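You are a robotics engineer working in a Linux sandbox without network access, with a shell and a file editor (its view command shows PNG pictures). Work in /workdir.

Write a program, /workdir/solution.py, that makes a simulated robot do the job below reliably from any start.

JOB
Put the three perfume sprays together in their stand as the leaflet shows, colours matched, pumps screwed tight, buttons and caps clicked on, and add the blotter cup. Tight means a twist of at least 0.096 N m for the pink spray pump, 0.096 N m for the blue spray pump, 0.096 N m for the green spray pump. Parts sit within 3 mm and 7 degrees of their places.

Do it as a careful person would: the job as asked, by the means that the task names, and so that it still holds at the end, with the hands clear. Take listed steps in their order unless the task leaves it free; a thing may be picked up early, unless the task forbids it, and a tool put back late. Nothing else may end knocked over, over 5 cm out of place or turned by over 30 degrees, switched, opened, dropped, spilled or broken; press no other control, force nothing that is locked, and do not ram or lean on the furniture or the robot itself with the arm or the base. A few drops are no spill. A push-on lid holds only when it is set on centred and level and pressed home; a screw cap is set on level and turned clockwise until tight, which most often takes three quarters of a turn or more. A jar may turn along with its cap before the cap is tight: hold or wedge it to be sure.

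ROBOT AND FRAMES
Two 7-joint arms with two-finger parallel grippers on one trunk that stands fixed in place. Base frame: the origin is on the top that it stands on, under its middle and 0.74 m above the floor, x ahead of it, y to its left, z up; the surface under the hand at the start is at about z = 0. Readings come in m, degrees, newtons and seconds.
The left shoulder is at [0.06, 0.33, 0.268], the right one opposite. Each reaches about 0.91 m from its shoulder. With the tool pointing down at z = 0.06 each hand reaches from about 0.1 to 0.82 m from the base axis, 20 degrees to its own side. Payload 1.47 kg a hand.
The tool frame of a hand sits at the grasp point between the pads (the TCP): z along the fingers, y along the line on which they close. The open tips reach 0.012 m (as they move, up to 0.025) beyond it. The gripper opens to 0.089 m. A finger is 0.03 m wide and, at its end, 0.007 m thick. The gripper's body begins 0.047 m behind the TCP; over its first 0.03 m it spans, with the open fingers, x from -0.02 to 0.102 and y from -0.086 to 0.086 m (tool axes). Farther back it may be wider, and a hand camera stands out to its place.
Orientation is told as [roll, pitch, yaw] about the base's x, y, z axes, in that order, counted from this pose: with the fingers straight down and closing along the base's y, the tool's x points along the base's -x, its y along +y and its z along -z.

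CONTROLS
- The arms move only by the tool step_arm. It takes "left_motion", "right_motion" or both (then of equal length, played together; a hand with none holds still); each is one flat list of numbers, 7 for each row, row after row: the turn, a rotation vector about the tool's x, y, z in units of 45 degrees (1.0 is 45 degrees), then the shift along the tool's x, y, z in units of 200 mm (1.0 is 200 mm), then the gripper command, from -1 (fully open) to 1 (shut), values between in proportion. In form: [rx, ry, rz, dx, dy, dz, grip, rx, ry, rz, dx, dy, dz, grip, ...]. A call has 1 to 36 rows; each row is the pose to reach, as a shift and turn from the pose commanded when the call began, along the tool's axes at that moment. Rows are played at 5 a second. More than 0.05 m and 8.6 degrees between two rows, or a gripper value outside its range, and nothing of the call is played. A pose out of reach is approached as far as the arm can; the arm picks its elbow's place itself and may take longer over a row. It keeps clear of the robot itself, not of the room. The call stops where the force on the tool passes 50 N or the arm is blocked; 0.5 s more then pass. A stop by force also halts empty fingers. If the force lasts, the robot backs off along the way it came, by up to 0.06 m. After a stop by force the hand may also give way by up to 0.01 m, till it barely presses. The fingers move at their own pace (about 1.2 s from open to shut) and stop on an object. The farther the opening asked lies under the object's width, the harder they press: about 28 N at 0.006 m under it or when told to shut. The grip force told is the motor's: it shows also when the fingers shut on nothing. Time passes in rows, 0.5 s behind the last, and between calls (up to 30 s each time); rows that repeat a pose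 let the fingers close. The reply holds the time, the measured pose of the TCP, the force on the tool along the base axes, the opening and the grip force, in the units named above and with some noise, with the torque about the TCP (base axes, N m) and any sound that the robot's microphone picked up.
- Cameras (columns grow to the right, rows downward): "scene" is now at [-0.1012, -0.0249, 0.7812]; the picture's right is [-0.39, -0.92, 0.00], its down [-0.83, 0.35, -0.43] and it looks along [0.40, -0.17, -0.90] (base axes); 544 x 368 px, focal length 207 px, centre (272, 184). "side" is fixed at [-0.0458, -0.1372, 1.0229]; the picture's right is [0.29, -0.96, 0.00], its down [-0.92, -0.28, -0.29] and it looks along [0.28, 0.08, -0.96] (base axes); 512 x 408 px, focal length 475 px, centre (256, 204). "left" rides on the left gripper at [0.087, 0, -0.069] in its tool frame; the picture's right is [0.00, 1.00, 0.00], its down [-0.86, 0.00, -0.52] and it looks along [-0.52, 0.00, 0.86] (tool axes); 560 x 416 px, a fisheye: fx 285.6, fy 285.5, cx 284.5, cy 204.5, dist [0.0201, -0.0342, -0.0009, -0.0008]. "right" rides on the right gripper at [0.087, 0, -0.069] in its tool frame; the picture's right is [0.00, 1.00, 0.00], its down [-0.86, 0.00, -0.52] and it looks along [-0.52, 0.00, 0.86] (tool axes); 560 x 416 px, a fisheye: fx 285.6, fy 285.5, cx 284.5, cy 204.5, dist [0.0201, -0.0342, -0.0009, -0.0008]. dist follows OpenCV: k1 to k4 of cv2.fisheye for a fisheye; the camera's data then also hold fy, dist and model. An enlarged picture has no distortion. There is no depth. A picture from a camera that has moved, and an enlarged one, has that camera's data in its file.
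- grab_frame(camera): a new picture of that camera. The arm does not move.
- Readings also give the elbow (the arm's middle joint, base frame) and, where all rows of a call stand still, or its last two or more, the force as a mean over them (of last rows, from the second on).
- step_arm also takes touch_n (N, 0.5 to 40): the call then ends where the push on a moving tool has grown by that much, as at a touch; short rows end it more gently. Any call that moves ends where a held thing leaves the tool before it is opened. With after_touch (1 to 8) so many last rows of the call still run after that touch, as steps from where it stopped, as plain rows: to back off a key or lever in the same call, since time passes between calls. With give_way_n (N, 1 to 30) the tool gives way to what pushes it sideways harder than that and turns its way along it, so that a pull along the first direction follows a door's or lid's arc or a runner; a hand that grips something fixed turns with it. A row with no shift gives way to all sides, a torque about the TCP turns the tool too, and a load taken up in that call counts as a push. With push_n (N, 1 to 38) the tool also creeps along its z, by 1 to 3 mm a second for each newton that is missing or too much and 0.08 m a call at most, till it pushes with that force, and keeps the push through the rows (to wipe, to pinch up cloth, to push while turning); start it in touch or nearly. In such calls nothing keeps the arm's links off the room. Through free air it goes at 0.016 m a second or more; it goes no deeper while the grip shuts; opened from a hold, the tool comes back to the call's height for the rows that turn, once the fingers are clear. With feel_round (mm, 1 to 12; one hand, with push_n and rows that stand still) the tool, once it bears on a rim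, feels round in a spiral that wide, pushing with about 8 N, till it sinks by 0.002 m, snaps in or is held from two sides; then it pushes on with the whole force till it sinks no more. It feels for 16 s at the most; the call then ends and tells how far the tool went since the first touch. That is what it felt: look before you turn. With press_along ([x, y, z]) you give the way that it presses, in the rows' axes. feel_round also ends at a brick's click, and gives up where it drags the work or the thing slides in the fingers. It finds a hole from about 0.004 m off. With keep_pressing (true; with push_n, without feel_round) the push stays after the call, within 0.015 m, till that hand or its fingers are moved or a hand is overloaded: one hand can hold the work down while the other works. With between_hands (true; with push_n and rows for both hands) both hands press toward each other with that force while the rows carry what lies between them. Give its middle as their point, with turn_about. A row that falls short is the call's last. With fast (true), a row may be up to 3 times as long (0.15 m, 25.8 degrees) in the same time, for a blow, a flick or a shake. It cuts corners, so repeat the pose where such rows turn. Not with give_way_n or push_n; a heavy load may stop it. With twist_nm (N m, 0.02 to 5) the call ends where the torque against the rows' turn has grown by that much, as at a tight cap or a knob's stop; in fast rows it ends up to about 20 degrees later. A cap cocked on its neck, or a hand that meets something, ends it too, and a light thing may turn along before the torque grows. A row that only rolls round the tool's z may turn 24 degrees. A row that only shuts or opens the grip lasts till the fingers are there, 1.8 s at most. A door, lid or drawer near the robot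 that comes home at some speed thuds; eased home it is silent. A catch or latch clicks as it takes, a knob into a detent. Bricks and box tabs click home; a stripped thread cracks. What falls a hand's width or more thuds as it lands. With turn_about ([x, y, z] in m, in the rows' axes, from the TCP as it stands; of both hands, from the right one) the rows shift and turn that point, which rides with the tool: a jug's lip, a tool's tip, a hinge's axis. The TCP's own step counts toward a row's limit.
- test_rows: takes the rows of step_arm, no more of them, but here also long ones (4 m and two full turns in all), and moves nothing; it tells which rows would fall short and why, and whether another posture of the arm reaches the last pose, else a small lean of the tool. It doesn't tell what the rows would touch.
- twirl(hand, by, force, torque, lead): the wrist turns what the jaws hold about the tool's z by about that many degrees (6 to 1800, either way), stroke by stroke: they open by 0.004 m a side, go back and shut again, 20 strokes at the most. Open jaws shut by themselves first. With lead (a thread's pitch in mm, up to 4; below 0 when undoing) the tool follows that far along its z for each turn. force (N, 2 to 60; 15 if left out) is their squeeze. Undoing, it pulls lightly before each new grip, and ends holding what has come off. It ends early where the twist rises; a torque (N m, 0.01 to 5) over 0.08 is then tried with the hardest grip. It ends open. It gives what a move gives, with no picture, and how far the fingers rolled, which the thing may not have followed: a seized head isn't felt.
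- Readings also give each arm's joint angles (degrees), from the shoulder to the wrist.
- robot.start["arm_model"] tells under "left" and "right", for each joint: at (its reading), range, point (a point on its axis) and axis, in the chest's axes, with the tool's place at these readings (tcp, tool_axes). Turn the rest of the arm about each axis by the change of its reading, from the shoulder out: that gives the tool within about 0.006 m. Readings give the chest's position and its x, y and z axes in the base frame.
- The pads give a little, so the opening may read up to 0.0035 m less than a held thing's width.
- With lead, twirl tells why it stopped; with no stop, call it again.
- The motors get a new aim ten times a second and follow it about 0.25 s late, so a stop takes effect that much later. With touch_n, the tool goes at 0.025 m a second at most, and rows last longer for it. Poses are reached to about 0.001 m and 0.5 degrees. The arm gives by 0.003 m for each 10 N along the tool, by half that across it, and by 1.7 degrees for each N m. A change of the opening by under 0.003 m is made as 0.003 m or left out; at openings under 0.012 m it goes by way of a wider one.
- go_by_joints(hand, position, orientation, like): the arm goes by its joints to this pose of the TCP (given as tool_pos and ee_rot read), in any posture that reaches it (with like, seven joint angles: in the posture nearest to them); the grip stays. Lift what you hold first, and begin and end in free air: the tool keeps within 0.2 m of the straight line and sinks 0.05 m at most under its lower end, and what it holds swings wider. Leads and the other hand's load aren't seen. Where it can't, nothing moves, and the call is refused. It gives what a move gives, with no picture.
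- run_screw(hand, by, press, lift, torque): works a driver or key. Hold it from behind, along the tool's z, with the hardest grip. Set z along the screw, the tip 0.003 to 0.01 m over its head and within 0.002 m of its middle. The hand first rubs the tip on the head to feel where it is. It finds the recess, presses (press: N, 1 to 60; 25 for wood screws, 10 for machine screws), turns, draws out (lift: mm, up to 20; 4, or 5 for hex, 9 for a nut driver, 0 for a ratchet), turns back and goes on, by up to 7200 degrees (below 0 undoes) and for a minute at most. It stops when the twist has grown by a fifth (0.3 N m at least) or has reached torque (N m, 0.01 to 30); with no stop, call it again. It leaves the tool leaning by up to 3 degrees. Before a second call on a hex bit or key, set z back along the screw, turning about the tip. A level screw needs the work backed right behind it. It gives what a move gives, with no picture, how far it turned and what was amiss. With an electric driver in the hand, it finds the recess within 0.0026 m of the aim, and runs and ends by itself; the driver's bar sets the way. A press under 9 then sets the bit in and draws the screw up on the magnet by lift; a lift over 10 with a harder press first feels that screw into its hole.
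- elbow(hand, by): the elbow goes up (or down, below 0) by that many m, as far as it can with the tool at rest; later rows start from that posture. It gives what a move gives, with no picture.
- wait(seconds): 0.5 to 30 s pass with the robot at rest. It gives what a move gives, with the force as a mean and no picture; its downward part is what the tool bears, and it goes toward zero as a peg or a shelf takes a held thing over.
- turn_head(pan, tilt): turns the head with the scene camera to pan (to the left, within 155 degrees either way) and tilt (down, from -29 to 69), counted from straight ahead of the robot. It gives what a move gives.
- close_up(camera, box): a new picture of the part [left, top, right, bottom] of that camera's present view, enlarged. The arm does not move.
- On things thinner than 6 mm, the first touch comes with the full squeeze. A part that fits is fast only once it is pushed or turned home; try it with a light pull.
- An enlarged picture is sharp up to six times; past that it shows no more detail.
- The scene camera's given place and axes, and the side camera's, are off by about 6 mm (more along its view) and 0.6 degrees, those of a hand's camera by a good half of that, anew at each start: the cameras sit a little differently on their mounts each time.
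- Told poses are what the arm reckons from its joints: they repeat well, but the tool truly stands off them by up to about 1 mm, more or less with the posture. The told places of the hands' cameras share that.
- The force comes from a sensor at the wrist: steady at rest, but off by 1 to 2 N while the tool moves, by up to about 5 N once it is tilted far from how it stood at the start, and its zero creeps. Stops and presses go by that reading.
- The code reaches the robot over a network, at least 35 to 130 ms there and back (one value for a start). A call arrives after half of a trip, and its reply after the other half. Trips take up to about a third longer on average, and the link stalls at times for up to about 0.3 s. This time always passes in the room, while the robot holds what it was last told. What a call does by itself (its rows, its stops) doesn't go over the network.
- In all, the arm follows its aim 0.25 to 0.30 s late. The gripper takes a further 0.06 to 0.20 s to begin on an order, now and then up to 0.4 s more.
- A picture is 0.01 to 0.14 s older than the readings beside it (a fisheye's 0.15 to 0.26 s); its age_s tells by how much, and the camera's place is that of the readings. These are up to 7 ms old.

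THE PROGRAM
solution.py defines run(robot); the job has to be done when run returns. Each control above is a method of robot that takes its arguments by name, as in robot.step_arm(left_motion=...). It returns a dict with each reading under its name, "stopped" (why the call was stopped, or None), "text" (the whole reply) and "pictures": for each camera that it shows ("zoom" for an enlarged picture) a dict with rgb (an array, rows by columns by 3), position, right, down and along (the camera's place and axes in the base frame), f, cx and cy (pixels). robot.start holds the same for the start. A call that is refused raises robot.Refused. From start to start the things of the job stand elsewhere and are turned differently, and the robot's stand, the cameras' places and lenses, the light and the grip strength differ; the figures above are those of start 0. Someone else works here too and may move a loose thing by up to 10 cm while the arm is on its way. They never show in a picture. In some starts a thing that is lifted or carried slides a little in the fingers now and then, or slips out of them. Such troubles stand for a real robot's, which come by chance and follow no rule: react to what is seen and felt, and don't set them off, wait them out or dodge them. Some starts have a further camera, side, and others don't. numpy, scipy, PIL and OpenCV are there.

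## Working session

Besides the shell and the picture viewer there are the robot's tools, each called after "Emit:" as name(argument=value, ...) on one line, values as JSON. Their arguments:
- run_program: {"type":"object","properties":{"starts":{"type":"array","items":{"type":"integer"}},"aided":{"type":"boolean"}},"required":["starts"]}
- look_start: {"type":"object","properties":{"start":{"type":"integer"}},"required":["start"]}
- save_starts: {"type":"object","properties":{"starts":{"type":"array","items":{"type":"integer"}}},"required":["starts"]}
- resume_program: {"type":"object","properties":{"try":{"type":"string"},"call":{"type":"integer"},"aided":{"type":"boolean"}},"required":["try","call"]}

Start 0 reads:
t: 0.0
left_tool_pos: [0.4515, 0.1015, 0.2684]
left_ee_rot: [0.0, 0.0, 0.1]
left_ft_force: [0.0, 0.0, 0.0]
left_wrist_torque: [0.0, 0.0, 0.0]
left_grip_width: 0.0888
left_grasp_force: 0.1
left_joint angles: [27.3, -4.5, 2.8, 115.2, 0.2, 69.2, -149.9]
left_elbow: [0.085, 0.3141, 0.5641]
right_tool_pos: [0.4302, -0.3032, 0.2546]
right_ee_rot: [0.0, 0.0, 0.1]
right_ft_force: [0.0, 0.0, 0.0]
right_wrist_torque: [0.0, 0.0, 0.0]
right_grip_width: 0.0888
right_grasp_force: 0.1
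right_joint angles: [70.4, -38.1, -53.6, 130.8, -30.8, 76.3, -148.6]
right_elbow: [0.0479, -0.491, 0.518]
chest position: [0.0, -0.0, 0.2682]
chest axes: [[1.0, 0.0004, 0.0], [-0.0004, 1.0, 0.0], [0.0, 0.0, 1.0]]
head pan, tilt: [-23.0, 64.5]
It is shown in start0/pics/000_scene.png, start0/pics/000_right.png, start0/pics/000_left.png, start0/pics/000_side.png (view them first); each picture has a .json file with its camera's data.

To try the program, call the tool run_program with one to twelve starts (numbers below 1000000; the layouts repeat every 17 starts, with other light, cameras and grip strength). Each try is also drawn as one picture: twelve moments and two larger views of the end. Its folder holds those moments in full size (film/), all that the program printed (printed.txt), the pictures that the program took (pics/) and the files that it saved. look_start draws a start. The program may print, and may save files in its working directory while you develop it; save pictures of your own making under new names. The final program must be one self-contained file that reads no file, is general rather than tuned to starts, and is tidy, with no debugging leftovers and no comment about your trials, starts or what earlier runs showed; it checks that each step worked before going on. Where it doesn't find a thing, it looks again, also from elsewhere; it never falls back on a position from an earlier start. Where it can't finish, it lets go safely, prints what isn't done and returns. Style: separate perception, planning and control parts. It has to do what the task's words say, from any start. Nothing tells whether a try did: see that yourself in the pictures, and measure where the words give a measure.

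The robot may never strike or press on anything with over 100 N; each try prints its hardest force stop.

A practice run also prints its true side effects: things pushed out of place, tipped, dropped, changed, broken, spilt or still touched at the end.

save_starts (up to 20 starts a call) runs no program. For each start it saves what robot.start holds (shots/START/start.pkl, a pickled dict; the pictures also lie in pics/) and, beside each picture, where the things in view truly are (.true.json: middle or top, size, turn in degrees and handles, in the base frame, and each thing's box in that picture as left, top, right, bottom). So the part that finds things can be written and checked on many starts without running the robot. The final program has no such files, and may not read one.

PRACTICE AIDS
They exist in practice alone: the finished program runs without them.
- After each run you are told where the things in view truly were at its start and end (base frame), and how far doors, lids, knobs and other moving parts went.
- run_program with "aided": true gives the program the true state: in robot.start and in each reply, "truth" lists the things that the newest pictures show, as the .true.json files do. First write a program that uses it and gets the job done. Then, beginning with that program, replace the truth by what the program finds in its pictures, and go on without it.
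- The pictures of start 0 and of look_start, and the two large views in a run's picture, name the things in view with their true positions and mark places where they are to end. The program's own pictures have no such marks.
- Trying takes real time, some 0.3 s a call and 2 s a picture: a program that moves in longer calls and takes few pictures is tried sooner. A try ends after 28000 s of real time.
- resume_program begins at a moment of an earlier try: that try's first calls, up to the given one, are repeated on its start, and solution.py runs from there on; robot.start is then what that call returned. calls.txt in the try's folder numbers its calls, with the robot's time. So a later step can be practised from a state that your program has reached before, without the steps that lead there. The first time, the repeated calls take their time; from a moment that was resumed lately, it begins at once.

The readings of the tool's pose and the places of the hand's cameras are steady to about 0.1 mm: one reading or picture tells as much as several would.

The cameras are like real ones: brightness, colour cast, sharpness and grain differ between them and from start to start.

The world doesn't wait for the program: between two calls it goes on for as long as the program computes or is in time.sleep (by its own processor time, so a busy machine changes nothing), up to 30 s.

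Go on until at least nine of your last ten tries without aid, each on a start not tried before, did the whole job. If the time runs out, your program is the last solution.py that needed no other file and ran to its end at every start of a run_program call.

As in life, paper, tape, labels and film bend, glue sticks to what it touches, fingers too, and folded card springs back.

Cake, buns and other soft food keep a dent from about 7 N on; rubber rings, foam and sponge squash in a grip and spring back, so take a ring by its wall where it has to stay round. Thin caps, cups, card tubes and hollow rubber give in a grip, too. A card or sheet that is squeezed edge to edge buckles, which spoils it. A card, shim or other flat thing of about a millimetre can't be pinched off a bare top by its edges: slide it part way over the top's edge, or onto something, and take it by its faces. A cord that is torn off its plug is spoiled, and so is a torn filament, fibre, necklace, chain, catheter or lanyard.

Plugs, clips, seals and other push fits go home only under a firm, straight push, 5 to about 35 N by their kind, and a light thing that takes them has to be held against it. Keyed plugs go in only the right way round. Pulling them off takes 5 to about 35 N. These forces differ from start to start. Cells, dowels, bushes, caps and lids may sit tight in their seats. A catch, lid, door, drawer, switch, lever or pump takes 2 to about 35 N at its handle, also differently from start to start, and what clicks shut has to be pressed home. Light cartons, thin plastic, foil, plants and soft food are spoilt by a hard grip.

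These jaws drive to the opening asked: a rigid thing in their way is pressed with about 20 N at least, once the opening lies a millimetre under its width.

```bash
cd /workdir; ls -laR . | head -60; cat start0/pics/*.json; nproc; free -g; python3 -c "import cv2, scipy, numpy; print(cv2.__version__, scipy.__version__, numpy.__version__)"; pip list 2>/dev/null
```

```text
.:
total 16
drwxr-xr-x  4 agent agent 4096 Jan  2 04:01 .
drwxr-xr-x 22 root  root  4096 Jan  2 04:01 ..
drwxr-xr-x  2 agent agent 4096 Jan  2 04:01 pics
drwxr-xr-x  3 agent agent 4096 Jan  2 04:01 start0

./pics:
total 8
drwxr-xr-x 2 agent agent 4096 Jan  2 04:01 .
drwxr-xr-x 4 agent agent 4096 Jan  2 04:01 ..

./start0:
total 12
drwxr-xr-x 3 agent agent 4096 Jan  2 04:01 .
drwxr-xr-x 4 agent agent 4096 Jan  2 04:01 ..
drwxr-xr-x 2 agent agent 4096 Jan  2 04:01 pics

./start0/pics:
total 1320
drwxr-xr-x 2 agent agent   4096 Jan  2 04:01 .
drwxr-xr-x 3 agent agent   4096 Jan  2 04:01 ..
-rw-r--r-- 1 agent agent    275 Jan  1  1970 000_left.json
-rw-r--r-- 1 agent agent 314592 Jan  1  1970 000_left.png
-rw-r--r-- 1 agent agent    274 Jan  1  1970 000_right.json
-rw-r--r-- 1 agent agent 346398 Jan  1  1970 000_right.png
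-rw-r--r-- 1 agent agent    201 Jan  1  1970 000_scene.json
-rw-r--r-- 1 agent agent 315589 Jan  1  1970 000_scene.png
-rw-r--r-- 1 agent agent    199 Jan  1  1970 000_side.json
-rw-r--r-- 1 agent agent 342387 Jan  1  1970 000_side.png
{"position": [0.3632, 0.1019, 0.3387], "right": [-0.0007, 1.0, -0.0017], "down": [0.8556, 0.0014, 0.5177], "along": [0.5177, -0.0011, -0.8556], "f": 285.6, "cx": 284.5, "cy": 204.5, "fy": 285.5, "dist": [0.0201, -0.0342, -0.0009, -0.0008], "model": "fisheye", "age_s": 0.193}{"position": [0.3434, -0.3025, 0.3239], "right": [-0.0005, 1.0, -0.0017], "down": [0.856, 0.0013, 0.5171], "along": [0.5171, -0.0012, -0.856], "f": 285.6, "cx": 284.5, "cy": 204.5, "fy": 285.5, "dist": [0.0201, -0.0342, -0.0009, -0.0008], "model": "fisheye", "age_s": 0.176}{"position": [-0.1012, -0.0249, 0.7812], "right": [-0.3897, -0.9209, 0.0], "down": [-0.8311, 0.3517, -0.4308], "along": [0.3967, -0.1679, -0.9025], "f": 206.6, "cx": 272.0, "cy": 184.0, "age_s": 0.097}{"position": [-0.0458, -0.1372, 1.0229], "right": [0.2882, -0.9576, 0.0], "down": [-0.9169, -0.276, -0.2884], "along": [0.2761, 0.0831, -0.9575], "f": 475.3, "cx": 256.0, "cy": 204.0, "age_s": 0.092}2
               total        used        free      shared  buff/cache   available
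Mem:               3           0           3           0           0           3
Swap:              0           0           0
4.12.0 1.16.1 2.3.5
```

View /workdir/start0/pics/000_scene.png

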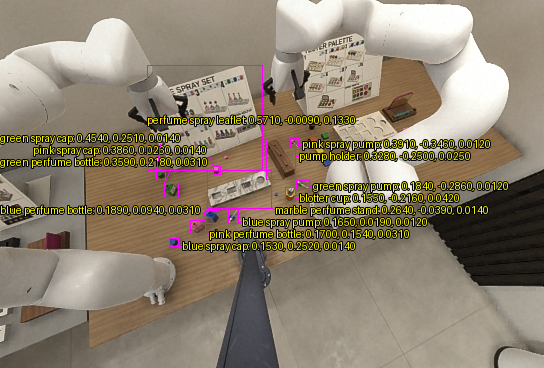

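View /workdir/start0/pics/000_right.png

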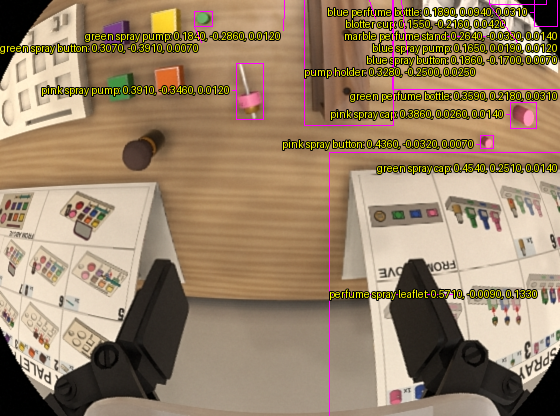

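View /workdir/start0/pics/000_left.png

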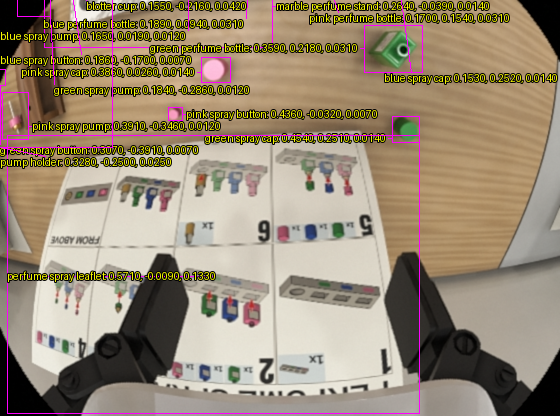

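View /workdir/start0/pics/000_side.png

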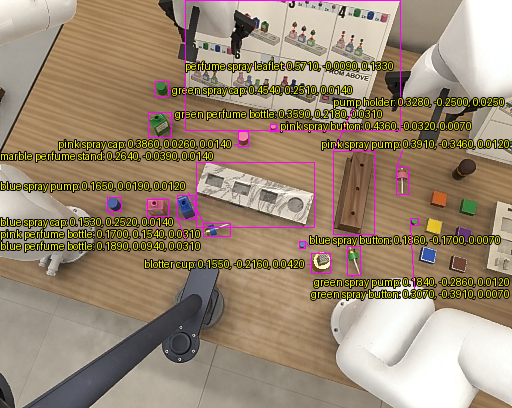

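Emit:
save_starts(starts=[0,1,2,3,4,5,6,7,8,9,10,11,12,13,14,15,16])

```text
shots/0: start.pkl, pics/000_scene.true.json, pics/000_right.true.json, pics/000_left.true.json, pics/000_side.true.json
shots/1: start.pkl, pics/000_scene.true.json, pics/000_right.true.json, pics/000_left.true.json, pics/000_side.true.json
shots/2: start.pkl, pics/000_scene.true.json, pics/000_right.true.json, pics/000_left.true.json, pics/000_side.true.json
shots/3: start.pkl, pics/000_scene.true.json, pics/000_right.true.json, pics/000_left.true.json, pics/000_side.true.json
shots/4: start.pkl, pics/000_scene.true.json, pics/000_right.true.json, pics/000_left.true.json, pics/000_side.true.json
shots/5: start.pkl, pics/000_scene.true.json, pics/000_right.true.json, pics/000_left.true.json, pics/000_side.true.json
shots/6: start.pkl, pics/000_scene.true.json, pics/000_right.true.json, pics/000_left.true.json, pics/000_side.true.json
shots/7: start.pkl, pics/000_scene.true.json, pics/000_right.true.json, pics/000_left.true.json, pics/000_side.true.json
shots/8: start.pkl, pics/000_scene.true.json, pics/000_right.true.json, pics/000_left.true.json, pics/000_side.true.json
shots/9: start.pkl, pics/000_scene.true.json, pics/000_right.true.json, pics/000_left.true.json, pics/000_side.true.json
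shots/10: start.pkl, pics/000_scene.true.json, pics/000_right.true.json, pics/000_left.true.json, pics/000_side.true.json
shots/11: start.pkl, pics/000_scene.true.json, pics/000_right.true.json, pics/000_left.true.json, pics/000_side.true.json
shots/12: start.pkl, pics/000_scene.true.json, pics/000_right.true.json, pics/000_left.true.json, pics/000_side.true.json
shots/13: start.pkl, pics/000_scene.true.json, pics/000_right.true.json, pics/000_left.true.json, pics/000_side.true.json
shots/14: start.pkl, pics/000_scene.true.json, pics/000_right.true.json, pics/000_left.true.json, pics/000_side.true.json
shots/15: start.pkl, pics/000_scene.true.json, pics/000_right.true.json, pics/000_left.true.json, pics/000_side.true.json
shots/16: start.pkl, pics/000_scene.true.json, pics/000_right.true.json, pics/000_left.true.json, pics/000_side.true.json
```

Emit:
look_start(start=1)

```text
t: 0.0
left_tool_pos: [0.4622, 0.0198, 0.3078]
left_ee_rot: [0.0, 0.0, 0.0]
left_ft_force: [0.0, 0.0, 0.0]
left_wrist_torque: [0.0, 0.0, 0.0]
left_grip_width: 0.0888
left_grasp_force: 0.1
left_joint angles: [23.8, 5.8, 14.7, 97.1, -1.5, 77.3, -141.2]
left_elbow: [0.1279, 0.286, 0.554]
right_tool_pos: [0.4308, -0.4087, 0.3407]
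right_ee_rot: [0.0, 0.0, 0.1]
right_ft_force: [0.0, 0.0, 0.0]
right_wrist_torque: [0.0, 0.0, 0.0]
right_grip_width: 0.0888
right_grasp_force: 0.0
right_joint angles: [-68.8, -29.3, 43.4, 117.0, 19.7, 85.4, 149.1]
right_elbow: [0.0541, -0.2138, 0.5419]
chest position: [-0.0001, 0.0002, 0.2679]
chest axes: [[1.0, 0.0004, 0.0], [-0.0004, 1.0, 0.0], [0.0, 0.0, 1.0]]
head pan, tilt: [-8.9, 63.2]
pictures: runs/002_start1/pics/000_scene.png, runs/002_start1/pics/000_right.png, runs/002_start1/pics/000_left.png, runs/002_start1/pics/000_side.png
```

```bash
cd /workdir; ls -R shots/0 runs | head -50; cat shots/0/pics/000_side.true.json; echo; python3 -c "
import pickle
s=pickle.load(open('shots/0/start.pkl','rb'))
for k,v in s.items():
    if k=='pictures':
        for c,p in v.items(): print(c,{a:(b if a!='rgb' else b.shape) for a,b in p.items()})
    else: print(k,':',v)
"
```

```text
runs:
002_start1

runs/002_start1:
pics

runs/002_start1/pics:
000_left.json
000_left.png
000_right.json
000_right.png
000_scene.json
000_scene.png
000_side.json
000_side.png

shots/0:
pics
start.pkl

shots/0/pics:
000_left.json
000_left.png
000_left.true.json
000_right.json
000_right.png
000_right.true.json
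000_scene.json
000_scene.png
000_scene.true.json
000_side.json
000_side.png
000_side.true.json
{"time_s": 0.0, "things": [{"name": "marble perfume stand", "centre": [0.264, -0.039, 0.014], "size": [0.25, 0.072, 0.028], "yaw": -91.0, "tilt": 0, "foot_top_z": [0.0, 0.028], "box": [196, 162, 314, 227]}, {"name": "pink perfume bottle", "centre": [0.17, 0.154, 0.031], "size": [0.036, 0.024, 0.061], "yaw": -72.0, "tilt": 0, "foot_top_z": [0.0, 0.061], "box": [147, 199, 168, 216]}, {"name": "blue perfume bottle", "centre": [0.189, 0.094, 0.031], "size": [0.036, 0.024, 0.061], "yaw": 40.0, "tilt": 0, "foot_top_z": [0.0, 0.061], "box": [177, 195, 195, 219]}, {"name": "green perfume bottle", "centre": [0.359, 0.218, 0.031], "size": [0.036, 0.024, 0.061], "yaw": 145.0, "tilt": 0, "foot_top_z": [0.0, 0.061], "box": [148, 112, 171, 137]}, {"name": "blotter cup", "centre": [0.155, -0.216, 0.042], "size": [0.034, 0.034, 0.083], "yaw": 121.0, "tilt": 0, "foot_top_z": [0.0, 0.083], "box": [311, 253, 330, 273]}, {"name": "pink spray pump", "centre": [0.391, -0.346, 0.012], "size": [0.024, 0.024, 0.063], "yaw": 102.0, "tilt": 90, "foot_top_z": [-0.002, 0.026], "box": [396, 167, 408, 194]}, {"name": "pink spray button", "centre": [0.436, -0.032, 0.007], "size": [0.013, 0.013, 0.013], "yaw": 153.0, "tilt": 0, "foot_top_z": [0.0, 0.013], "box": [270, 124, 276, 131]}, {"name": "pink spray cap", "centre": [0.386, 0.026, 0.014], "size": [0.024, 0.024, 0.027], "yaw": 84.0, "tilt": 0, "foot_top_z": [0.0, 0.027], "box": [238, 131, 248, 146]}, {"name": "blue spray pump", "centre": [0.165, 0.019, 0.012], "size": [0.024, 0.024, 0.063], "yaw": 129.0, "tilt": 90, "foot_top_z": [0.0, 0.024], "box": [203, 223, 230, 236]}, {"name": "blue spray button", "centre": [0.186, -0.17, 0.007], "size": [0.013, 0.013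, 0.013], "yaw": -105.0, "tilt": 0, "foot_top_z": [0.0, 0.013], "box": [299, 241, 305, 248]}, {"name": "blue spray cap", "centre": [0.153, 0.252, 0.014], "size": [0.024, 0.024, 0.027], "yaw": 29.0, "tilt": 0, "foot_top_z": [0.0, 0.027], "box": [107, 197, 121, 211]}, {"name": "green spray pump", "centre": [0.184, -0.286, 0.012], "size": [0.024, 0.024, 0.063], "yaw": 33.0, "tilt": 90, "foot_top_z": [0.0, 0.024], "box": [347, 246, 360, 275]}, {"name": "green spray button", "centre": [0.307, -0.391, 0.007], "size": [0.013, 0.013, 0.013], "yaw": 161.0, "tilt": 0, "foot_top_z": [0.0, 0.013], "box": [410, 218, 418, 225]}, {"name": "green spray cap", "centre": [0.454, 0.251, 0.014], "size": [0.024, 0.024, 0.027], "yaw": -77.0, "tilt": 0, "foot_top_z": [0.0, 0.027], "box": [155, 81, 168, 96]}, {"name": "perfume spray leaflet", "centre": [0.571, -0.009, 0.133], "size": [0.42, 0.193, 0.265], "yaw": -86.0, "tilt": 0, "foot_top_z": [0.0, 0.265], "box": [185, 0, 400, 130]}, {"name": "pump holder", "centre": [0.328, -0.25, 0.025], "size": [0.06, 0.17, 0.05], "yaw": -87.0, "tilt": 0, "foot_top_z": [0.0, 0.05], "box": [333, 151, 374, 234]}]}
stopped : None
text : t: 0.0
left_tool_pos: [0.4515, 0.1015, 0.2684]
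left_ee_rot: [0.0, 0.0, 0.1]
left_ft_force: [0.0, 0.0, 0.0]
left_wrist_torque: [0.0, 0.0, 0.0]
left_grip_width: 0.0888
left_grasp_force: 0.1
left_joint angles: [27.3, -4.5, 2.8, 115.2, 0.2, 69.2, -149.9]
left_elbow: [0.085, 0.3141, 0.5641]
right_tool_pos: [0.4302, -0.3032, 0.2546]
right_ee_rot: [0.0, 0.0, 0.1]
right_ft_force: [0.0, 0.0, 0.0]
right_wrist_torque: [0.0, 0.0, 0.0]
right_grip_width: 0.0888
right_grasp_force: 0.1
right_joint angles: [70.4, -38.1, -53.6, 130.8, -30.8, 76.3, -148.6]
right_elbow: [0.0479, -0.491, 0.518]
chest position: [0.0, -0.0, 0.2682]
chest axes: [[1.0, 0.0004, 0.0], [-0.0004, 1.0, 0.0], [0.0, 0.0, 1.0]]
head pan, tilt: [-23.0, 64.5]
t : 0.0
left_tool_pos : [0.4515, 0.1015, 0.2684]
left_ee_rot : [0.0, 0.0, 0.1]
left_ft_force : [0.0, 0.0, 0.0]
left_wrist_torque : [0.0, 0.0, 0.0]
left_grip_width : 0.0888
left_grasp_force : 0.1
left_joint angles : [27.3, -4.5, 2.8, 115.2, 0.2, 69.2, -149.9]
left_elbow : [0.085, 0.3141, 0.5641]
right_tool_pos : [0.4302, -0.3032, 0.2546]
right_ee_rot : [0.0, 0.0, 0.1]
right_ft_force : [0.0, 0.0, 0.0]
right_wrist_torque : [0.0, 0.0, 0.0]
right_grip_width : 0.0888
right_grasp_force : 0.1
right_joint angles : [70.4, -38.1, -53.6, 130.8, -30.8, 76.3, -148.6]
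right_elbow : [0.0479, -0.491, 0.518]
chest position : [0.0, -0.0, 0.2682]
chest axes : [[1.0, 0.0004, 0.0], [-0.0004, 1.0, 0.0], [0.0, 0.0, 1.0]]
head pan, tilt : [-23.0, 64.5]
scene {'position': array([-0.1012, -0.0249,  0.7812]), 'right': array([-0.3897, -0.9209,  0.    ]), 'down': array([-0.8311,  0.3517, -0.4308]), 'along': array([ 0.3967, -0.1679, -0.9025]), 'f': 206.6, 'cx': 272.0, 'cy': 184.0, 'age_s': 0.097, 'rgb': (368, 544, 3)}
right {'position': array([ 0.3434, -0.3025,  0.3239]), 'right': array([-5.0e-04,  1.0e+00, -1.7e-03]), 'down': array([0.856 , 0.0013, 0.5171]), 'along': array([ 0.5171, -0.0012, -0.856 ]), 'f': 285.6, 'cx': 284.5, 'cy': 204.5, 'fy': 285.5, 'dist': array([ 0.0201, -0.0342, -0.0009, -0.0008]), 'model': 'fisheye', 'age_s': 0.176, 'rgb': (416, 560, 3)}
left {'position': array([0.3632, 0.1019, 0.3387]), 'right': array([-7.0e-04,  1.0e+00, -1.7e-03]), 'down': array([0.8556, 0.0014, 0.5177]), 'along': array([ 0.5177, -0.0011, -0.8556]), 'f': 285.6, 'cx': 284.5, 'cy': 204.5, 'fy': 285.5, 'dist': array([ 0.0201, -0.0342, -0.0009, -0.0008]), 'model': 'fisheye', 'age_s': 0.193, 'rgb': (416, 560, 3)}
side {'position': array([-0.0458, -0.1372,  1.0229]), 'right': array([ 0.2882, -0.9576,  0.    ]), 'down': array([-0.9169, -0.276 , -0.2884]), 'along': array([ 0.2761,  0.0831, -0.9575]), 'f': 475.3, 'cx': 256.0, 'cy': 204.0, 'age_s': 0.092, 'rgb': (408, 512, 3)}
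arm_model : {'left': {'at': [27.33, -4.46, 2.84, 115.22, 0.25, 69.21, -149.87], 'range': [[-175.0, 175.0], [-116.0, 118.0], [-175.0, 175.0], [-3.0, 181.0], [-175.0, 175.0], [-95.0, 178.0], [-175.0, 175.0]], 'point': [[0.06, 0.33, 0.0], [0.06, 0.33, 0.0], [0.0398, 0.3405, 0.2921], [0.085, 0.3141, 0.2962], [0.3857, 0.1396, 0.2472], [0.3857, 0.1396, 0.2472], [0.4515, 0.1014, 0.1502]], 'axis': [[0.0, 0.0, -1.0], [0.4592, 0.8883, 0.0], [0.069, -0.0357, -0.997], [0.5025, 0.8646, 0.0039], [-0.8091, 0.4687, 0.3546], [0.5012, 0.8653, -0.0002], [-0.0001, 0.0003, 1.0]], 'slides': [False, False, False, False, False, False, False], 'tcp': [0.4515, 0.1014, 0.0004], 'tool_axes': [[-1.0, -0.0009, -0.0001], [-0.0009, 1.0, -0.0003], [0.0001, -0.0003, -1.0]]}, 'right': {'at': [70.37, -38.09, -53.64, 130.77, -30.76, 76.34, -148.55], 'range': [[-175.0, 175.0], [-116.0, 118.0], [-175.0, 175.0], [-3.0, 181.0], [-175.0, 175.0], [-95.0, 178.0], [-175.0, 175.0]], 'point': [[0.06, -0.33, 0.0], [0.06, -0.33, 0.0], [-0.0007, -0.5002, 0.2306], [0.0473, -0.4914, 0.2498], [0.3652, -0.3432, 0.2334], [0.3652, -0.3432, 0.2334], [0.43, -0.3035, 0.1363]], 'axis': [[0.0, 0.0, 1.0], [-0.9419, 0.336, 0.0], [-0.2073, -0.581, 0.7871], [-0.3454, 0.7962, 0.4968], [0.8285, 0.5073, -0.237], [-0.5222, 0.8528, -0.0001], [-0.0007, -0.0005, -1.0]], 'slides': [False, False, False, False, False, False, False], 'tcp': [0.4299, -0.3036, -0.0135], 'tool_axes': [[-1.0, -0.0006, 0.0007], [-0.0006, 1.0, -0.0005], [-0.0007, -0.0005, -1.0]]}}
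```

View /workdir/runs/002_start1/pics/000_side.png

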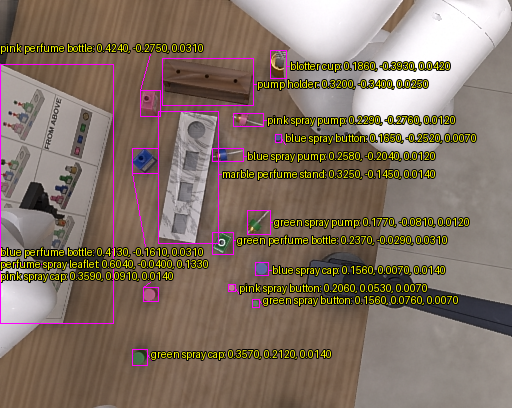

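```bash
cd /workdir; mkdir -p dev; cat > dev/truth.py <<'E'
import json,glob
def truth(s):
    d={}
    for f in glob.glob(f'/workdir/shots/{s}/pics/*.true.json'):
        for t in json.load(open(f))['things']:
            d[t['name']]=t
    return d
if __name__=='__main__':
    for s in range(17):
        d=truth(s)
        print('---',s,len(d))
        print('; '.join(f"{n.replace(' spray','').replace(' perfume','')} {t['centre'][0]:.2f},{t['centre'][1]:.2f} y{t['yaw']:.0f}"+(f" t{t['tilt']}" if t['tilt'] else '') for n,t in sorted(d.items())))
E
python3 dev/truth.py; python3 - <<'E'
import sys; sys.path.insert(0,'dev')
from truth import truth
import collections
S=collections.defaultdict(set)
for s in range(17):
    for n,t in truth(s).items():
        S[n.split()[-1]].add((tuple(t['size']),t['centre'][2],t['tilt']))
for k,v in S.items(): print(k,v)
E
```

```text
--- 0 16
blotter cup 0.15,-0.22 y121; blue bottle 0.19,0.09 y40; blue button 0.19,-0.17 y-105; blue cap 0.15,0.25 y29; blue pump 0.17,0.02 y129 t90; green bottle 0.36,0.22 y145; green button 0.31,-0.39 y161; green cap 0.45,0.25 y-77; green pump 0.18,-0.29 y33 t90; marble stand 0.26,-0.04 y-91; perfume leaflet 0.57,-0.01 y-86; pink bottle 0.17,0.15 y-72; pink button 0.44,-0.03 y153; pink cap 0.39,0.03 y84; pink pump 0.39,-0.35 y102 t90; pump holder 0.33,-0.25 y-87
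--- 1 16
blotter cup 0.19,-0.39 y-177; blue bottle 0.41,-0.16 y-125; blue button 0.17,-0.25 y133; blue cap 0.16,0.01 y-74; blue pump 0.26,-0.20 y111 t90; green bottle 0.24,-0.03 y-108; green button 0.16,0.08 y98; green cap 0.36,0.21 y-6; green pump 0.18,-0.08 y56 t90; marble stand 0.33,-0.14 y-90; perfume leaflet 0.60,-0.04 y-93; pink bottle 0.42,-0.28 y-89; pink button 0.21,0.05 y24; pink cap 0.36,0.09 y67; pink pump 0.23,-0.28 y-7 t90; pump holder 0.32,-0.34 y-90
--- 2 16
blotter cup 0.45,-0.33 y-82; blue bottle 0.40,-0.02 y170; blue button 0.40,-0.15 y-93; blue cap 0.22,-0.02 y-82; blue pump 0.18,-0.08 y-169 t90; green bottle 0.27,0.13 y-141; green button 0.17,-0.15 y67; green cap 0.18,0.08 y116; green pump 0.17,-0.01 y-14 t90; marble stand 0.33,-0.04 y-90; perfume leaflet 0.58,0.06 y-89; pink bottle 0.43,0.06 y-103; pink button 0.26,0.04 y-156; pink cap 0.44,-0.07 y90; pink pump 0.26,-0.04 y-95 t90; pump holder 0.32,-0.24 y-90
--- 3 16
blotter cup 0.19,-0.19 y84; blue bottle 0.46,0.34 y-160; blue button 0.25,-0.08 y-39; blue cap 0.15,-0.08 y63; blue pump 0.40,-0.24 y0 t90; green bottle 0.14,0.02 y75; green button 0.21,0.28 y-144; green cap 0.23,0.01 y171; green pump 0.44,0.06 y136 t90; marble stand 0.31,0.01 y-91; pink bottle 0.40,-0.06 y-30; pink button 0.41,-0.29 y6; pink cap 0.27,0.18 y121; pink pump 0.23,0.05 y-117 t90; powder brush 0.45,-0.42 y-90; pump holder 0.32,-0.19 y-90
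--- 4 16
blotter cup 0.12,-0.13 y5; blue bottle 0.15,0.15 y-41; blue button 0.04,-0.17 y-126; blue cap 0.32,0.27 y178; blue pump 0.36,-0.31 y127 t90; green bottle 0.30,0.20 y-38; green button 0.37,-0.03 y-17; green cap 0.18,-0.01 y2; green pump 0.18,-0.28 y94 t90; marble stand 0.28,-0.00 y105; perfume leaflet 0.55,-0.11 y-97; pink bottle 0.25,0.17 y106; pink button 0.37,0.09 y9; pink cap 0.28,0.35 y-171; pink pump 0.38,-0.18 y92 t90; pump holder 0.26,-0.23 y-98
--- 5 16
blotter cup 0.40,-0.27 y-107; blue bottle 0.27,0.24 y-176; blue button 0.47,-0.01 y-153; blue cap 0.22,0.25 y-154; blue pump 0.33,-0.33 y-168 t90; green bottle 0.08,0.07 y154; green button 0.25,0.37 y133; green cap 0.47,0.30 y-142; green pump 0.21,-0.07 y65 t90; marble stand 0.32,0.01 y-85; perfume leaflet 0.60,-0.04 y-90; pink bottle 0.21,0.15 y45; pink button 0.14,-0.23 y-39; pink cap 0.45,0.08 y167; pink pump 0.17,0.05 y162 t90; pump holder 0.32,-0.19 y-90
--- 6 16
blotter cup 0.22,-0.36 y55; blue bottle 0.40,-0.09 y81; blue button 0.14,0.16 y-131; blue cap 0.34,0.20 y-150; blue pump 0.41,0.05 y-100 t90; green bottle 0.09,0.06 y158; green button 0.15,0.03 y30; green cap 0.28,0.13 y168; green pump 0.15,-0.18 y37 t90; marble stand 0.29,-0.04 y-103; perfume leaflet 0.59,-0.12 y-91; pink bottle 0.46,0.06 y88; pink button 0.11,-0.05 y-135; pink cap 0.17,0.25 y27; pink pump 0.40,-0.01 y130 t90; pump holder 0.32,-0.24 y-90
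--- 7 16
blotter cup 0.14,-0.13 y-88; blue bottle 0.48,0.13 y143; blue button 0.40,-0.13 y96; blue cap 0.28,0.19 y175; blue pump 0.24,-0.10 y-25 t90; green bottle 0.41,-0.19 y47; green button 0.31,0.06 y-57; green cap 0.46,0.03 y-176; green pump 0.40,-0.04 y-59 t90; marble stand 0.33,-0.10 y-90; perfume leaflet 0.61,-0.13 y-90; pink bottle 0.36,0.09 y-7; pink button 0.37,0.15 y-115; pink cap 0.17,-0.04 y-84; pink pump 0.17,-0.33 y147 t90; pump holder 0.32,-0.29 y-90
--- 8 16
blotter cup 0.44,0.29 y68; blue bottle 0.34,0.69 y177; blue button 0.13,0.22 y139; blue cap 0.18,0.49 y-119; blue pump 0.13,0.06 y132 t90; green bottle 0.46,0.63 y-101; green button 0.18,0.60 y122; green cap 0.24,0.43 y-131; green pump 0.25,0.30 y-34 t90; marble stand 0.33,0.41 y-90; orange eyeshadow pan 0.37,0.02 y-90; pink bottle 0.27,0.57 y-6; pink button 0.09,0.54 y114; pink cap 0.45,0.37 y-128; pink pump 0.39,0.46 y36 t90; powder brush 0.45,-0.02 y-90
--- 9 16
blotter cup 0.19,-0.34 y-33; blue bottle 0.32,0.08 y57; blue button 0.26,0.17 y-103; blue cap 0.37,0.21 y-148; blue pump 0.24,-0.17 y-32 t90; green bottle 0.22,-0.11 y-89; green button 0.42,-0.18 y7; green cap 0.31,0.19 y-63; green pump 0.41,-0.26 y107 t90; marble stand 0.31,-0.11 y-84; perfume leaflet 0.60,-0.15 y-91; pink bottle 0.43,-0.10 y60; pink button 0.40,0.03 y137; pink cap 0.22,0.06 y-52; pink pump 0.31,-0.47 y127 t90; pump holder 0.32,-0.29 y-90
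--- 10 16
blotter cup 0.14,-0.19 y73; blue bottle 0.37,0.11 y-65; blue button 0.15,0.12 y-100; blue cap 0.21,-0.23 y16; blue pump 0.41,-0.18 y-51 t90; green bottle 0.38,0.19 y91; green button 0.26,-0.22 y-84; green cap 0.14,-0.03 y-50; green pump 0.34,-0.27 y-11 t90; marble stand 0.31,-0.05 y11; perfume leaflet 0.59,-0.08 y-91; pink bottle 0.18,0.23 y88; pink button 0.12,-0.07 y-55; pink cap 0.41,0.04 y-124; pink pump 0.21,-0.45 y-41 t90; pump holder 0.24,-0.33 y-80
--- 11 16
blotter cup 0.46,-0.21 y-18; blue bottle 0.32,0.11 y-82; blue button 0.12,-0.23 y144; blue cap 0.14,0.10 y-164; blue pump 0.20,-0.36 y-70 t90; green bottle 0.28,0.24 y-86; green button 0.10,-0.12 y10; green cap 0.48,0.14 y92; green pump 0.25,-0.13 y172 t90; marble stand 0.33,-0.07 y-92; perfume leaflet 0.61,-0.13 y-92; pink bottle 0.18,-0.11 y-69; pink button 0.26,-0.01 y149; pink cap 0.16,0.04 y-47; pink pump 0.42,-0.14 y60 t90; pump holder 0.32,-0.29 y-90
--- 12 16
blotter cup 0.13,-0.06 y53; blue bottle 0.22,0.09 y-77; blue button 0.24,-0.09 y-131; blue cap 0.34,0.17 y-138; blue pump 0.47,-0.20 y-169 t90; green bottle 0.17,0.26 y129; green button 0.28,-0.09 y-42; green cap 0.11,0.03 y118; green pump 0.23,-0.19 y4 t90; marble stand 0.36,-0.03 y-85; perfume leaflet 0.59,0.03 y-85; pink bottle 0.36,0.28 y-65; pink button 0.18,-0.30 y167; pink cap 0.13,0.13 y42; pink pump 0.28,-0.25 y107 t90; powder brush 0.45,-0.47 y-90
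--- 13 16
blotter cup 0.20,-0.18 y90; blue bottle 0.22,-0.11 y-25; blue button 0.09,0.03 y34; blue cap 0.56,0.13 y53; blue pump 0.41,-0.03 y39 t90; green bottle 0.15,-0.14 y-165; green button 0.20,0.00 y-174; green cap 0.08,0.12 y-148; green pump 0.15,-0.05 y-89 t90; marble stand 0.33,-0.10 y-90; perfume leaflet 0.58,-0.16 y-97; pink bottle 0.32,0.07 y83; pink button 0.19,0.15 y-7; pink cap 0.40,0.17 y61; pink pump 0.18,-0.27 y-70 t90; pump holder 0.32,-0.29 y-90
--- 14 16
blotter cup 0.44,-0.07 y88; blue bottle 0.32,0.30 y152; blue button 0.40,0.14 y86; blue cap 0.44,0.17 y18; blue pump 0.43,0.07 y-108 t90; green bottle 0.17,0.12 y-138; green button 0.21,-0.14 y25; green cap 0.24,0.04 y179; green pump 0.43,-0.27 y-174 t90; marble stand 0.33,0.01 y-90; perfume leaflet 0.59,0.06 y-88; pink bottle 0.30,0.21 y-48; pink button 0.26,-0.00 y-175; pink cap 0.18,0.22 y-40; pink pump 0.22,-0.06 y85 t90; pump holder 0.32,-0.19 y-90
--- 15 16
blotter cup 0.34,-0.28 y-107; blue bottle 0.39,0.28 y-98; blue button 0.17,0.20 y-172; blue cap 0.41,0.16 y-128; blue pump 0.27,-0.12 y113 t90; green bottle 0.42,0.09 y71; green button 0.24,0.20 y153; green cap 0.26,0.10 y-167; green pump 0.41,-0.12 y-98 t90; marble stand 0.31,-0.01 y1; perfume leaflet 0.59,0.08 y-83; pink bottle 0.12,0.19 y38; pink button 0.40,-0.10 y50; pink cap 0.32,0.16 y35; pink pump 0.34,-0.16 y114 t90; pump holder 0.34,-0.20 y-88
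--- 16 16
blotter cup 0.30,-0.29 y160; blue bottle 0.44,0.15 y-173; blue button 0.19,0.12 y-136; blue cap 0.20,0.37 y172; blue pump 0.22,-0.08 y-6 t90; green bottle 0.43,0.10 y-42; green button 0.25,-0.28 y109; green cap 0.39,0.24 y-73; green pump 0.15,-0.16 y-80 t90; marble stand 0.32,0.00 y-88; perfume leaflet 0.59,0.02 y-94; pink bottle 0.17,0.19 y-6; pink button 0.09,-0.17 y-151; pink cap 0.12,0.02 y-142; pink pump 0.33,-0.36 y73 t90; pump holder 0.32,-0.19 y-90
stand {((0.25, 0.072, 0.028), 0.014, 0)}
bottle {((0.036, 0.024, 0.061), 0.031, 0)}
cup {((0.034, 0.034, 0.083), 0.042, 0)}
pump {((0.024, 0.024, 0.063), 0.012, 90), ((0.024, 0.024, 0.063), 0.02, 90)}
button {((0.013, 0.013, 0.013), 0.007, 0)}
cap {((0.024, 0.024, 0.027), 0.014, 0)}
leaflet {((0.42, 0.193, 0.265), 0.133, 0)}
holder {((0.06, 0.17, 0.05), 0.025, 0)}
brush {((0.035, 0.035, 0.068), 0.034, 0)}
pan {((0.03, 0.03, 0.016), 0.008, 0)}
```

```bash
cd /workdir; python3 - <<'E'
import cv2,numpy as np,os
for k,rng in enumerate([range(0,9),range(9,17)]):
    ims=[]
    for s in rng:
        im=cv2.imread(f'shots/{s}/pics/000_side.png')
        im=cv2.resize(im,(600,478))
        cv2.putText(im,str(s),(5,25),0,1,(0,0,255),2)
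        ims.append(im)
    while len(ims)<9: ims.append(np.zeros_like(ims[0]))
    cv2.imwrite(f'dev/m{k}.png',np.vstack([np.hstack(ims[i:i+3]) for i in (0,3,6)]))
E
```

```text
(no output)
```

View /workdir/dev/m0.png

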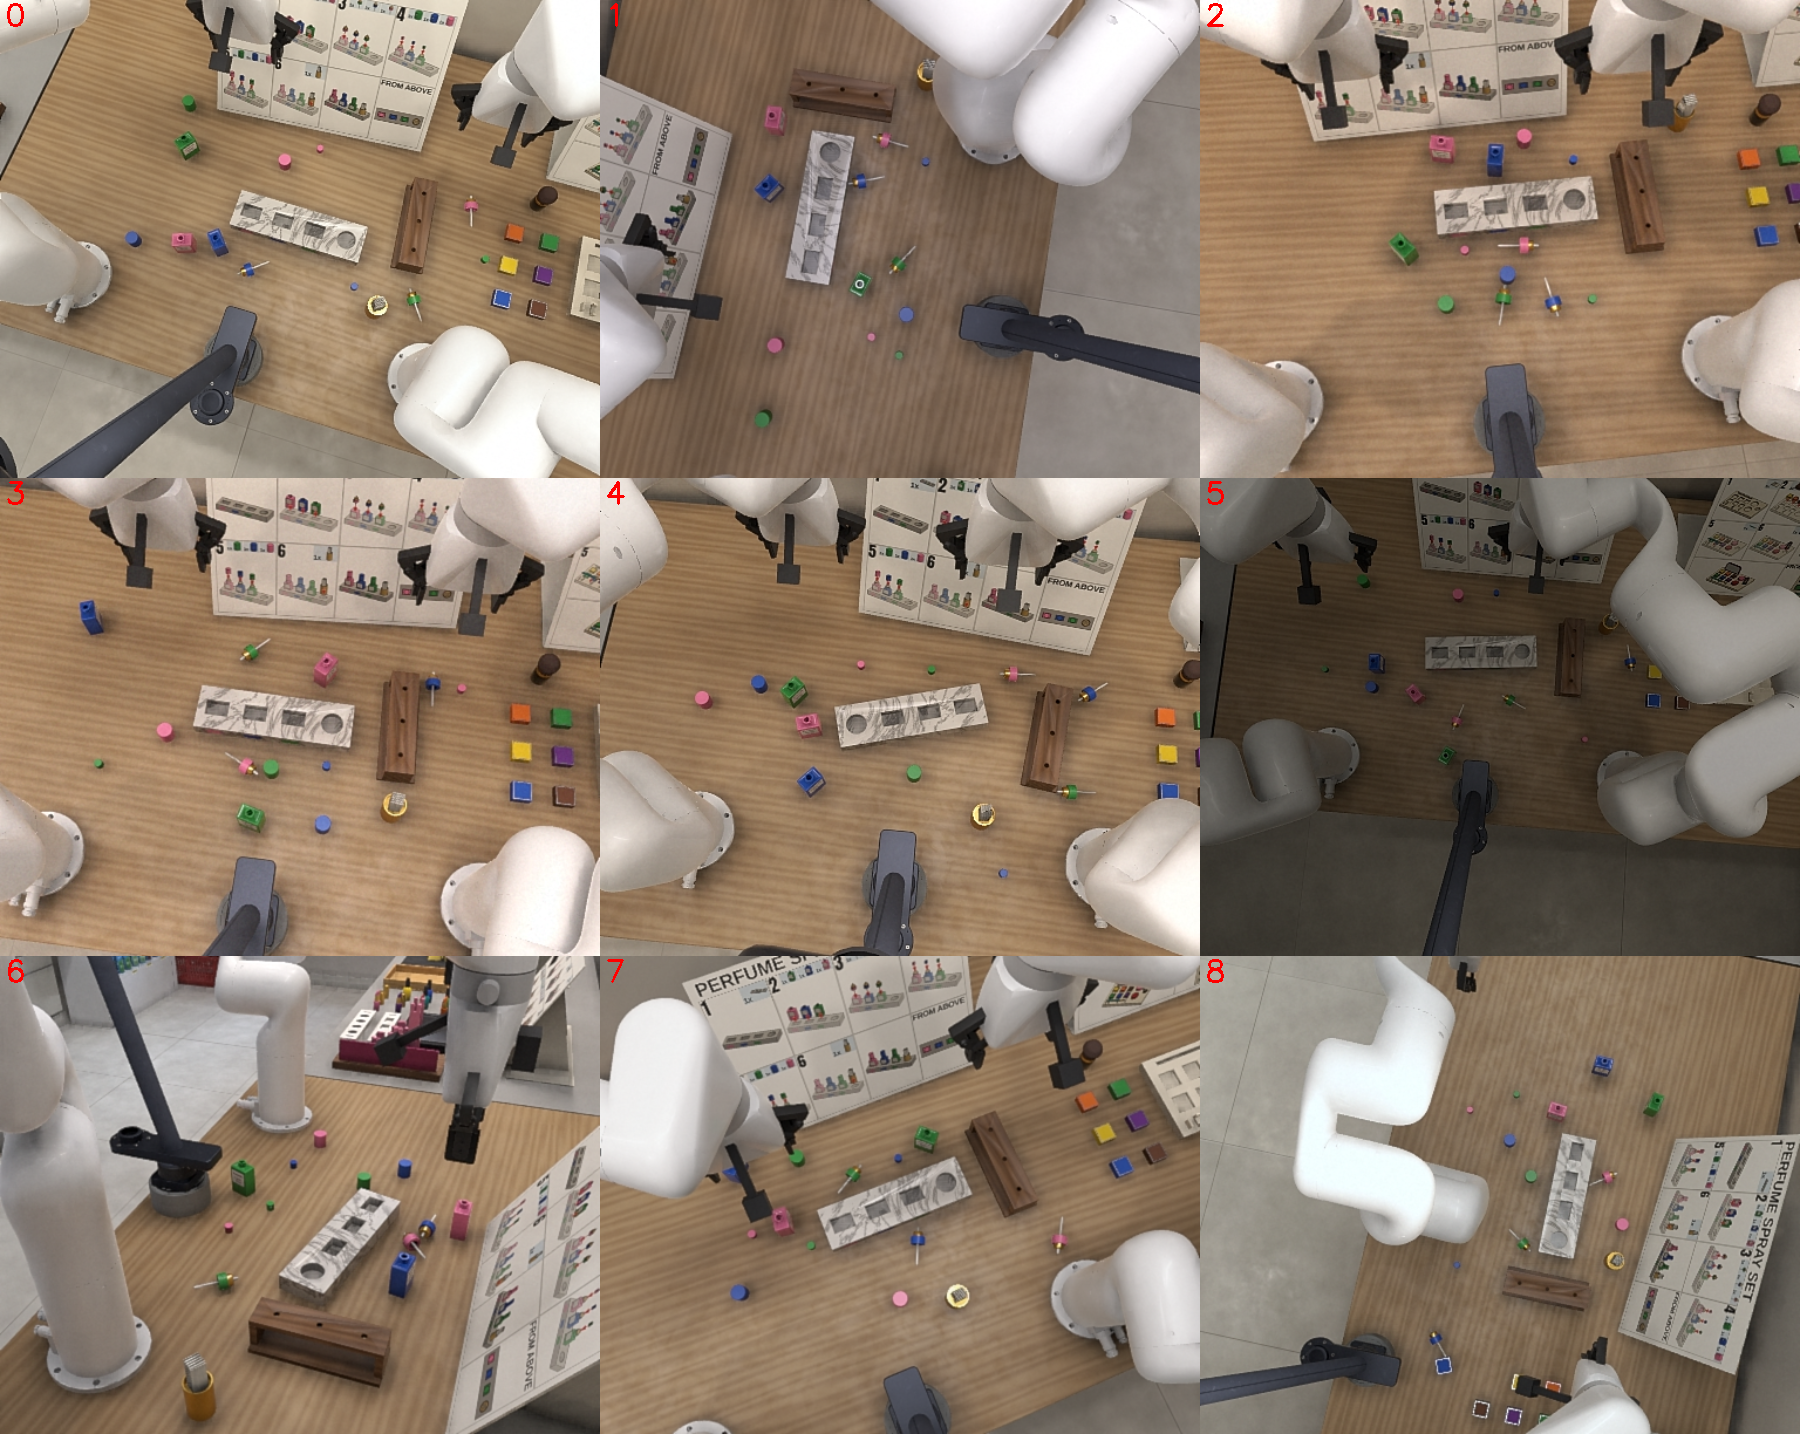

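View /workdir/dev/m1.png

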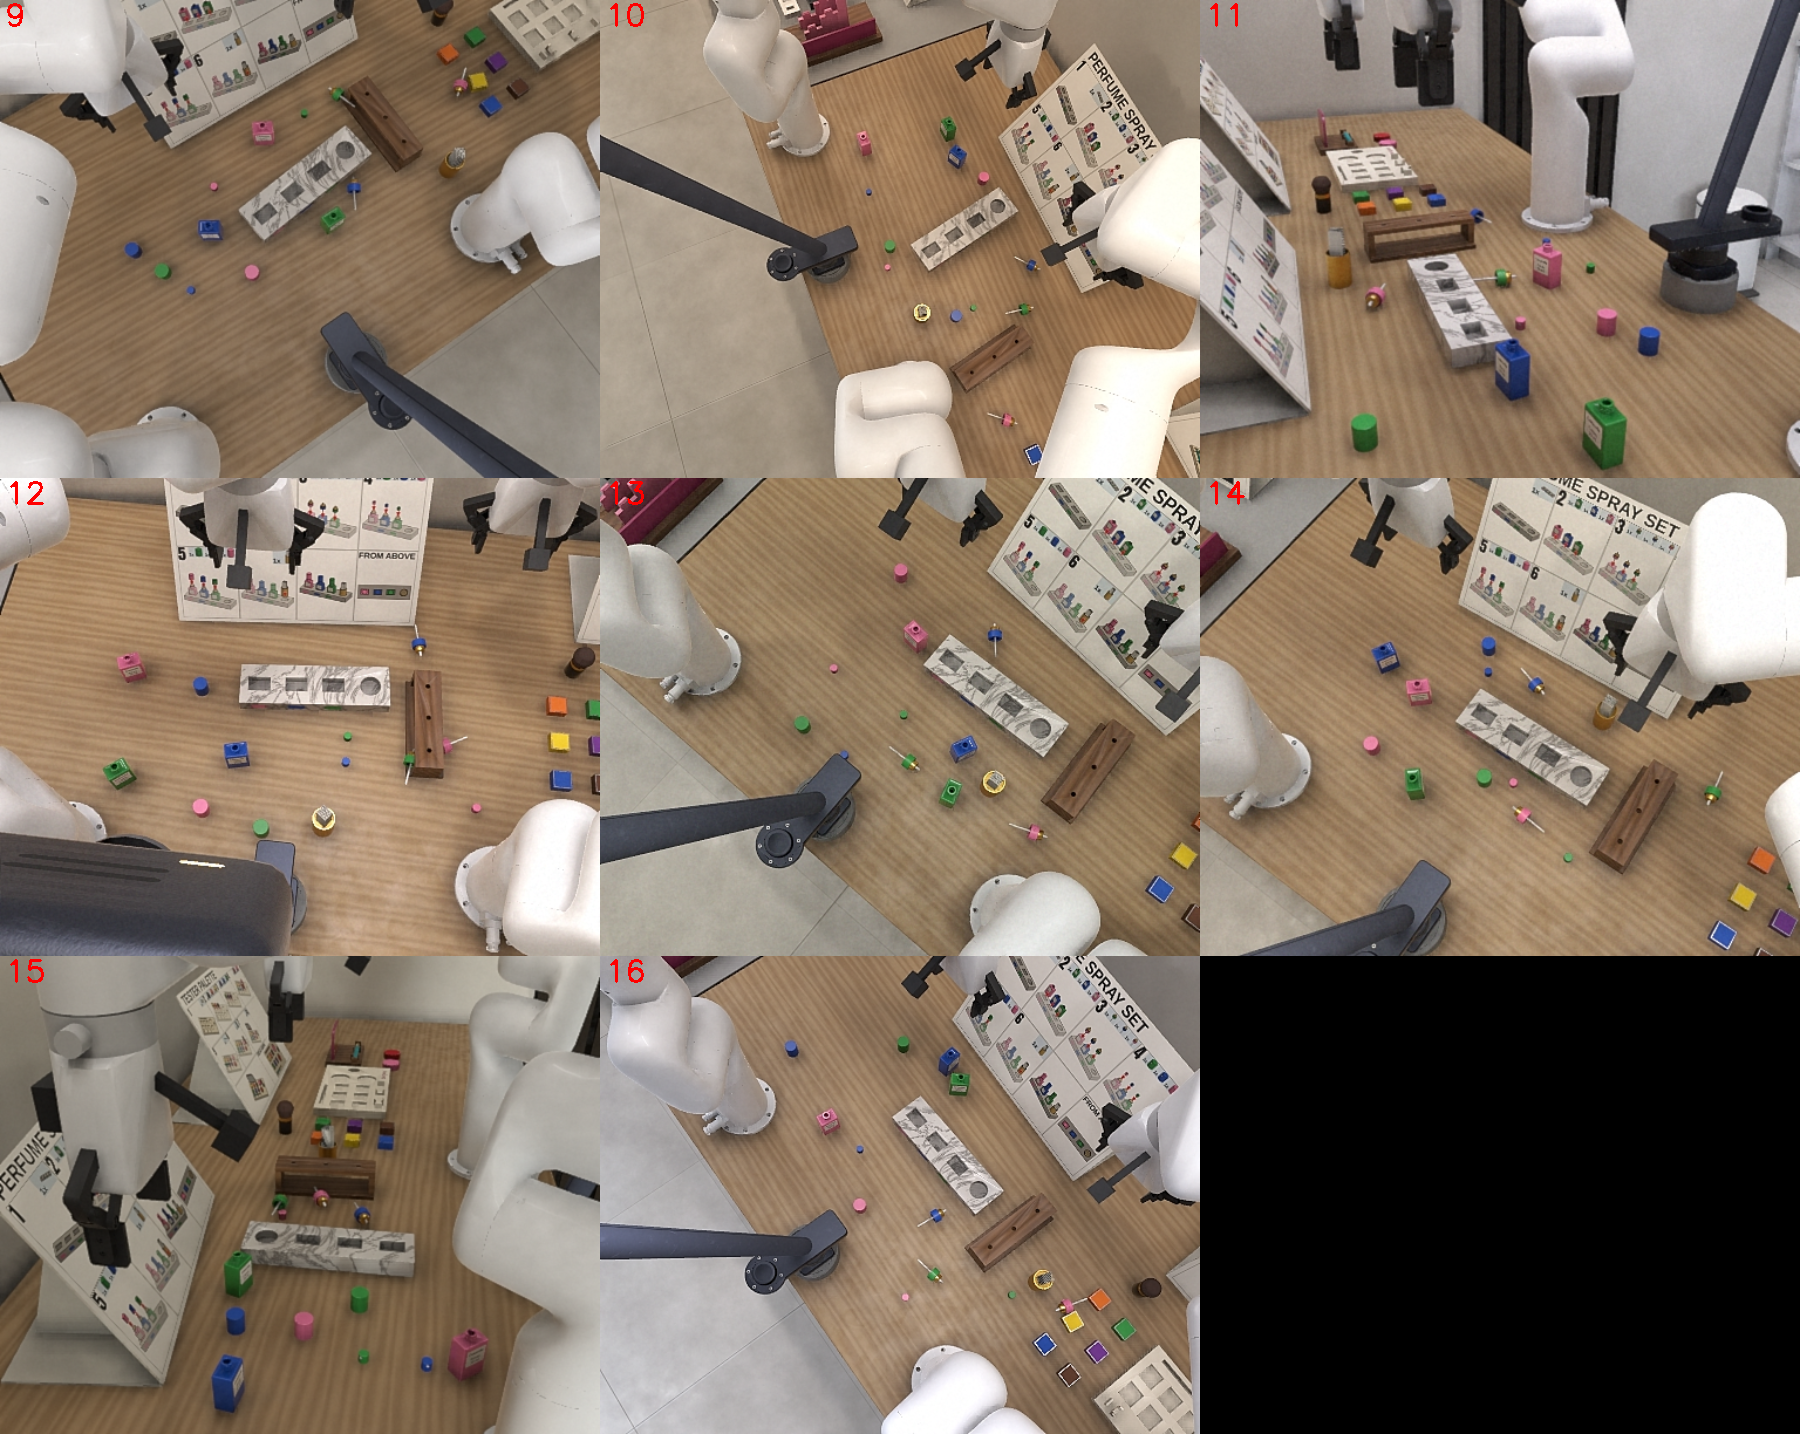

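```bash
cd /workdir; cat > solution.py <<'E'
import numpy as np, cv2, pickle
def run(robot):
    print(robot.start.keys())
    print(robot.start.get('truth'))
    def z(cam, box, name):
        r = robot.close_up(camera=cam, box=box)
        p = r['pictures']['zoom']
        print(name, {k:(v if k!='rgb' else v.shape) for k,v in p.items()})
        print(r['text'])
    z('left',[150,140,400,400],'l1')
    z('left',[20,140,270,400],'l2')
    z('left',[280,240,400,400],'l3')
    z('left',[170,240,290,400],'l4')
    z('left',[170,140,290,250],'l5')
    z('left',[270,140,390,250],'l6')
    z('left',[40,160,190,260],'l7')
    z('left',[350,10,440,80],'bottle')
    z('right',[210,55,290,125],'pump')
    z('side',[190,150,320,240],'stand')
    z('side',[300,140,420,280],'holder')
    z('scene',[190,150,290,230],'stand')
E
```

```text
(no output)
```

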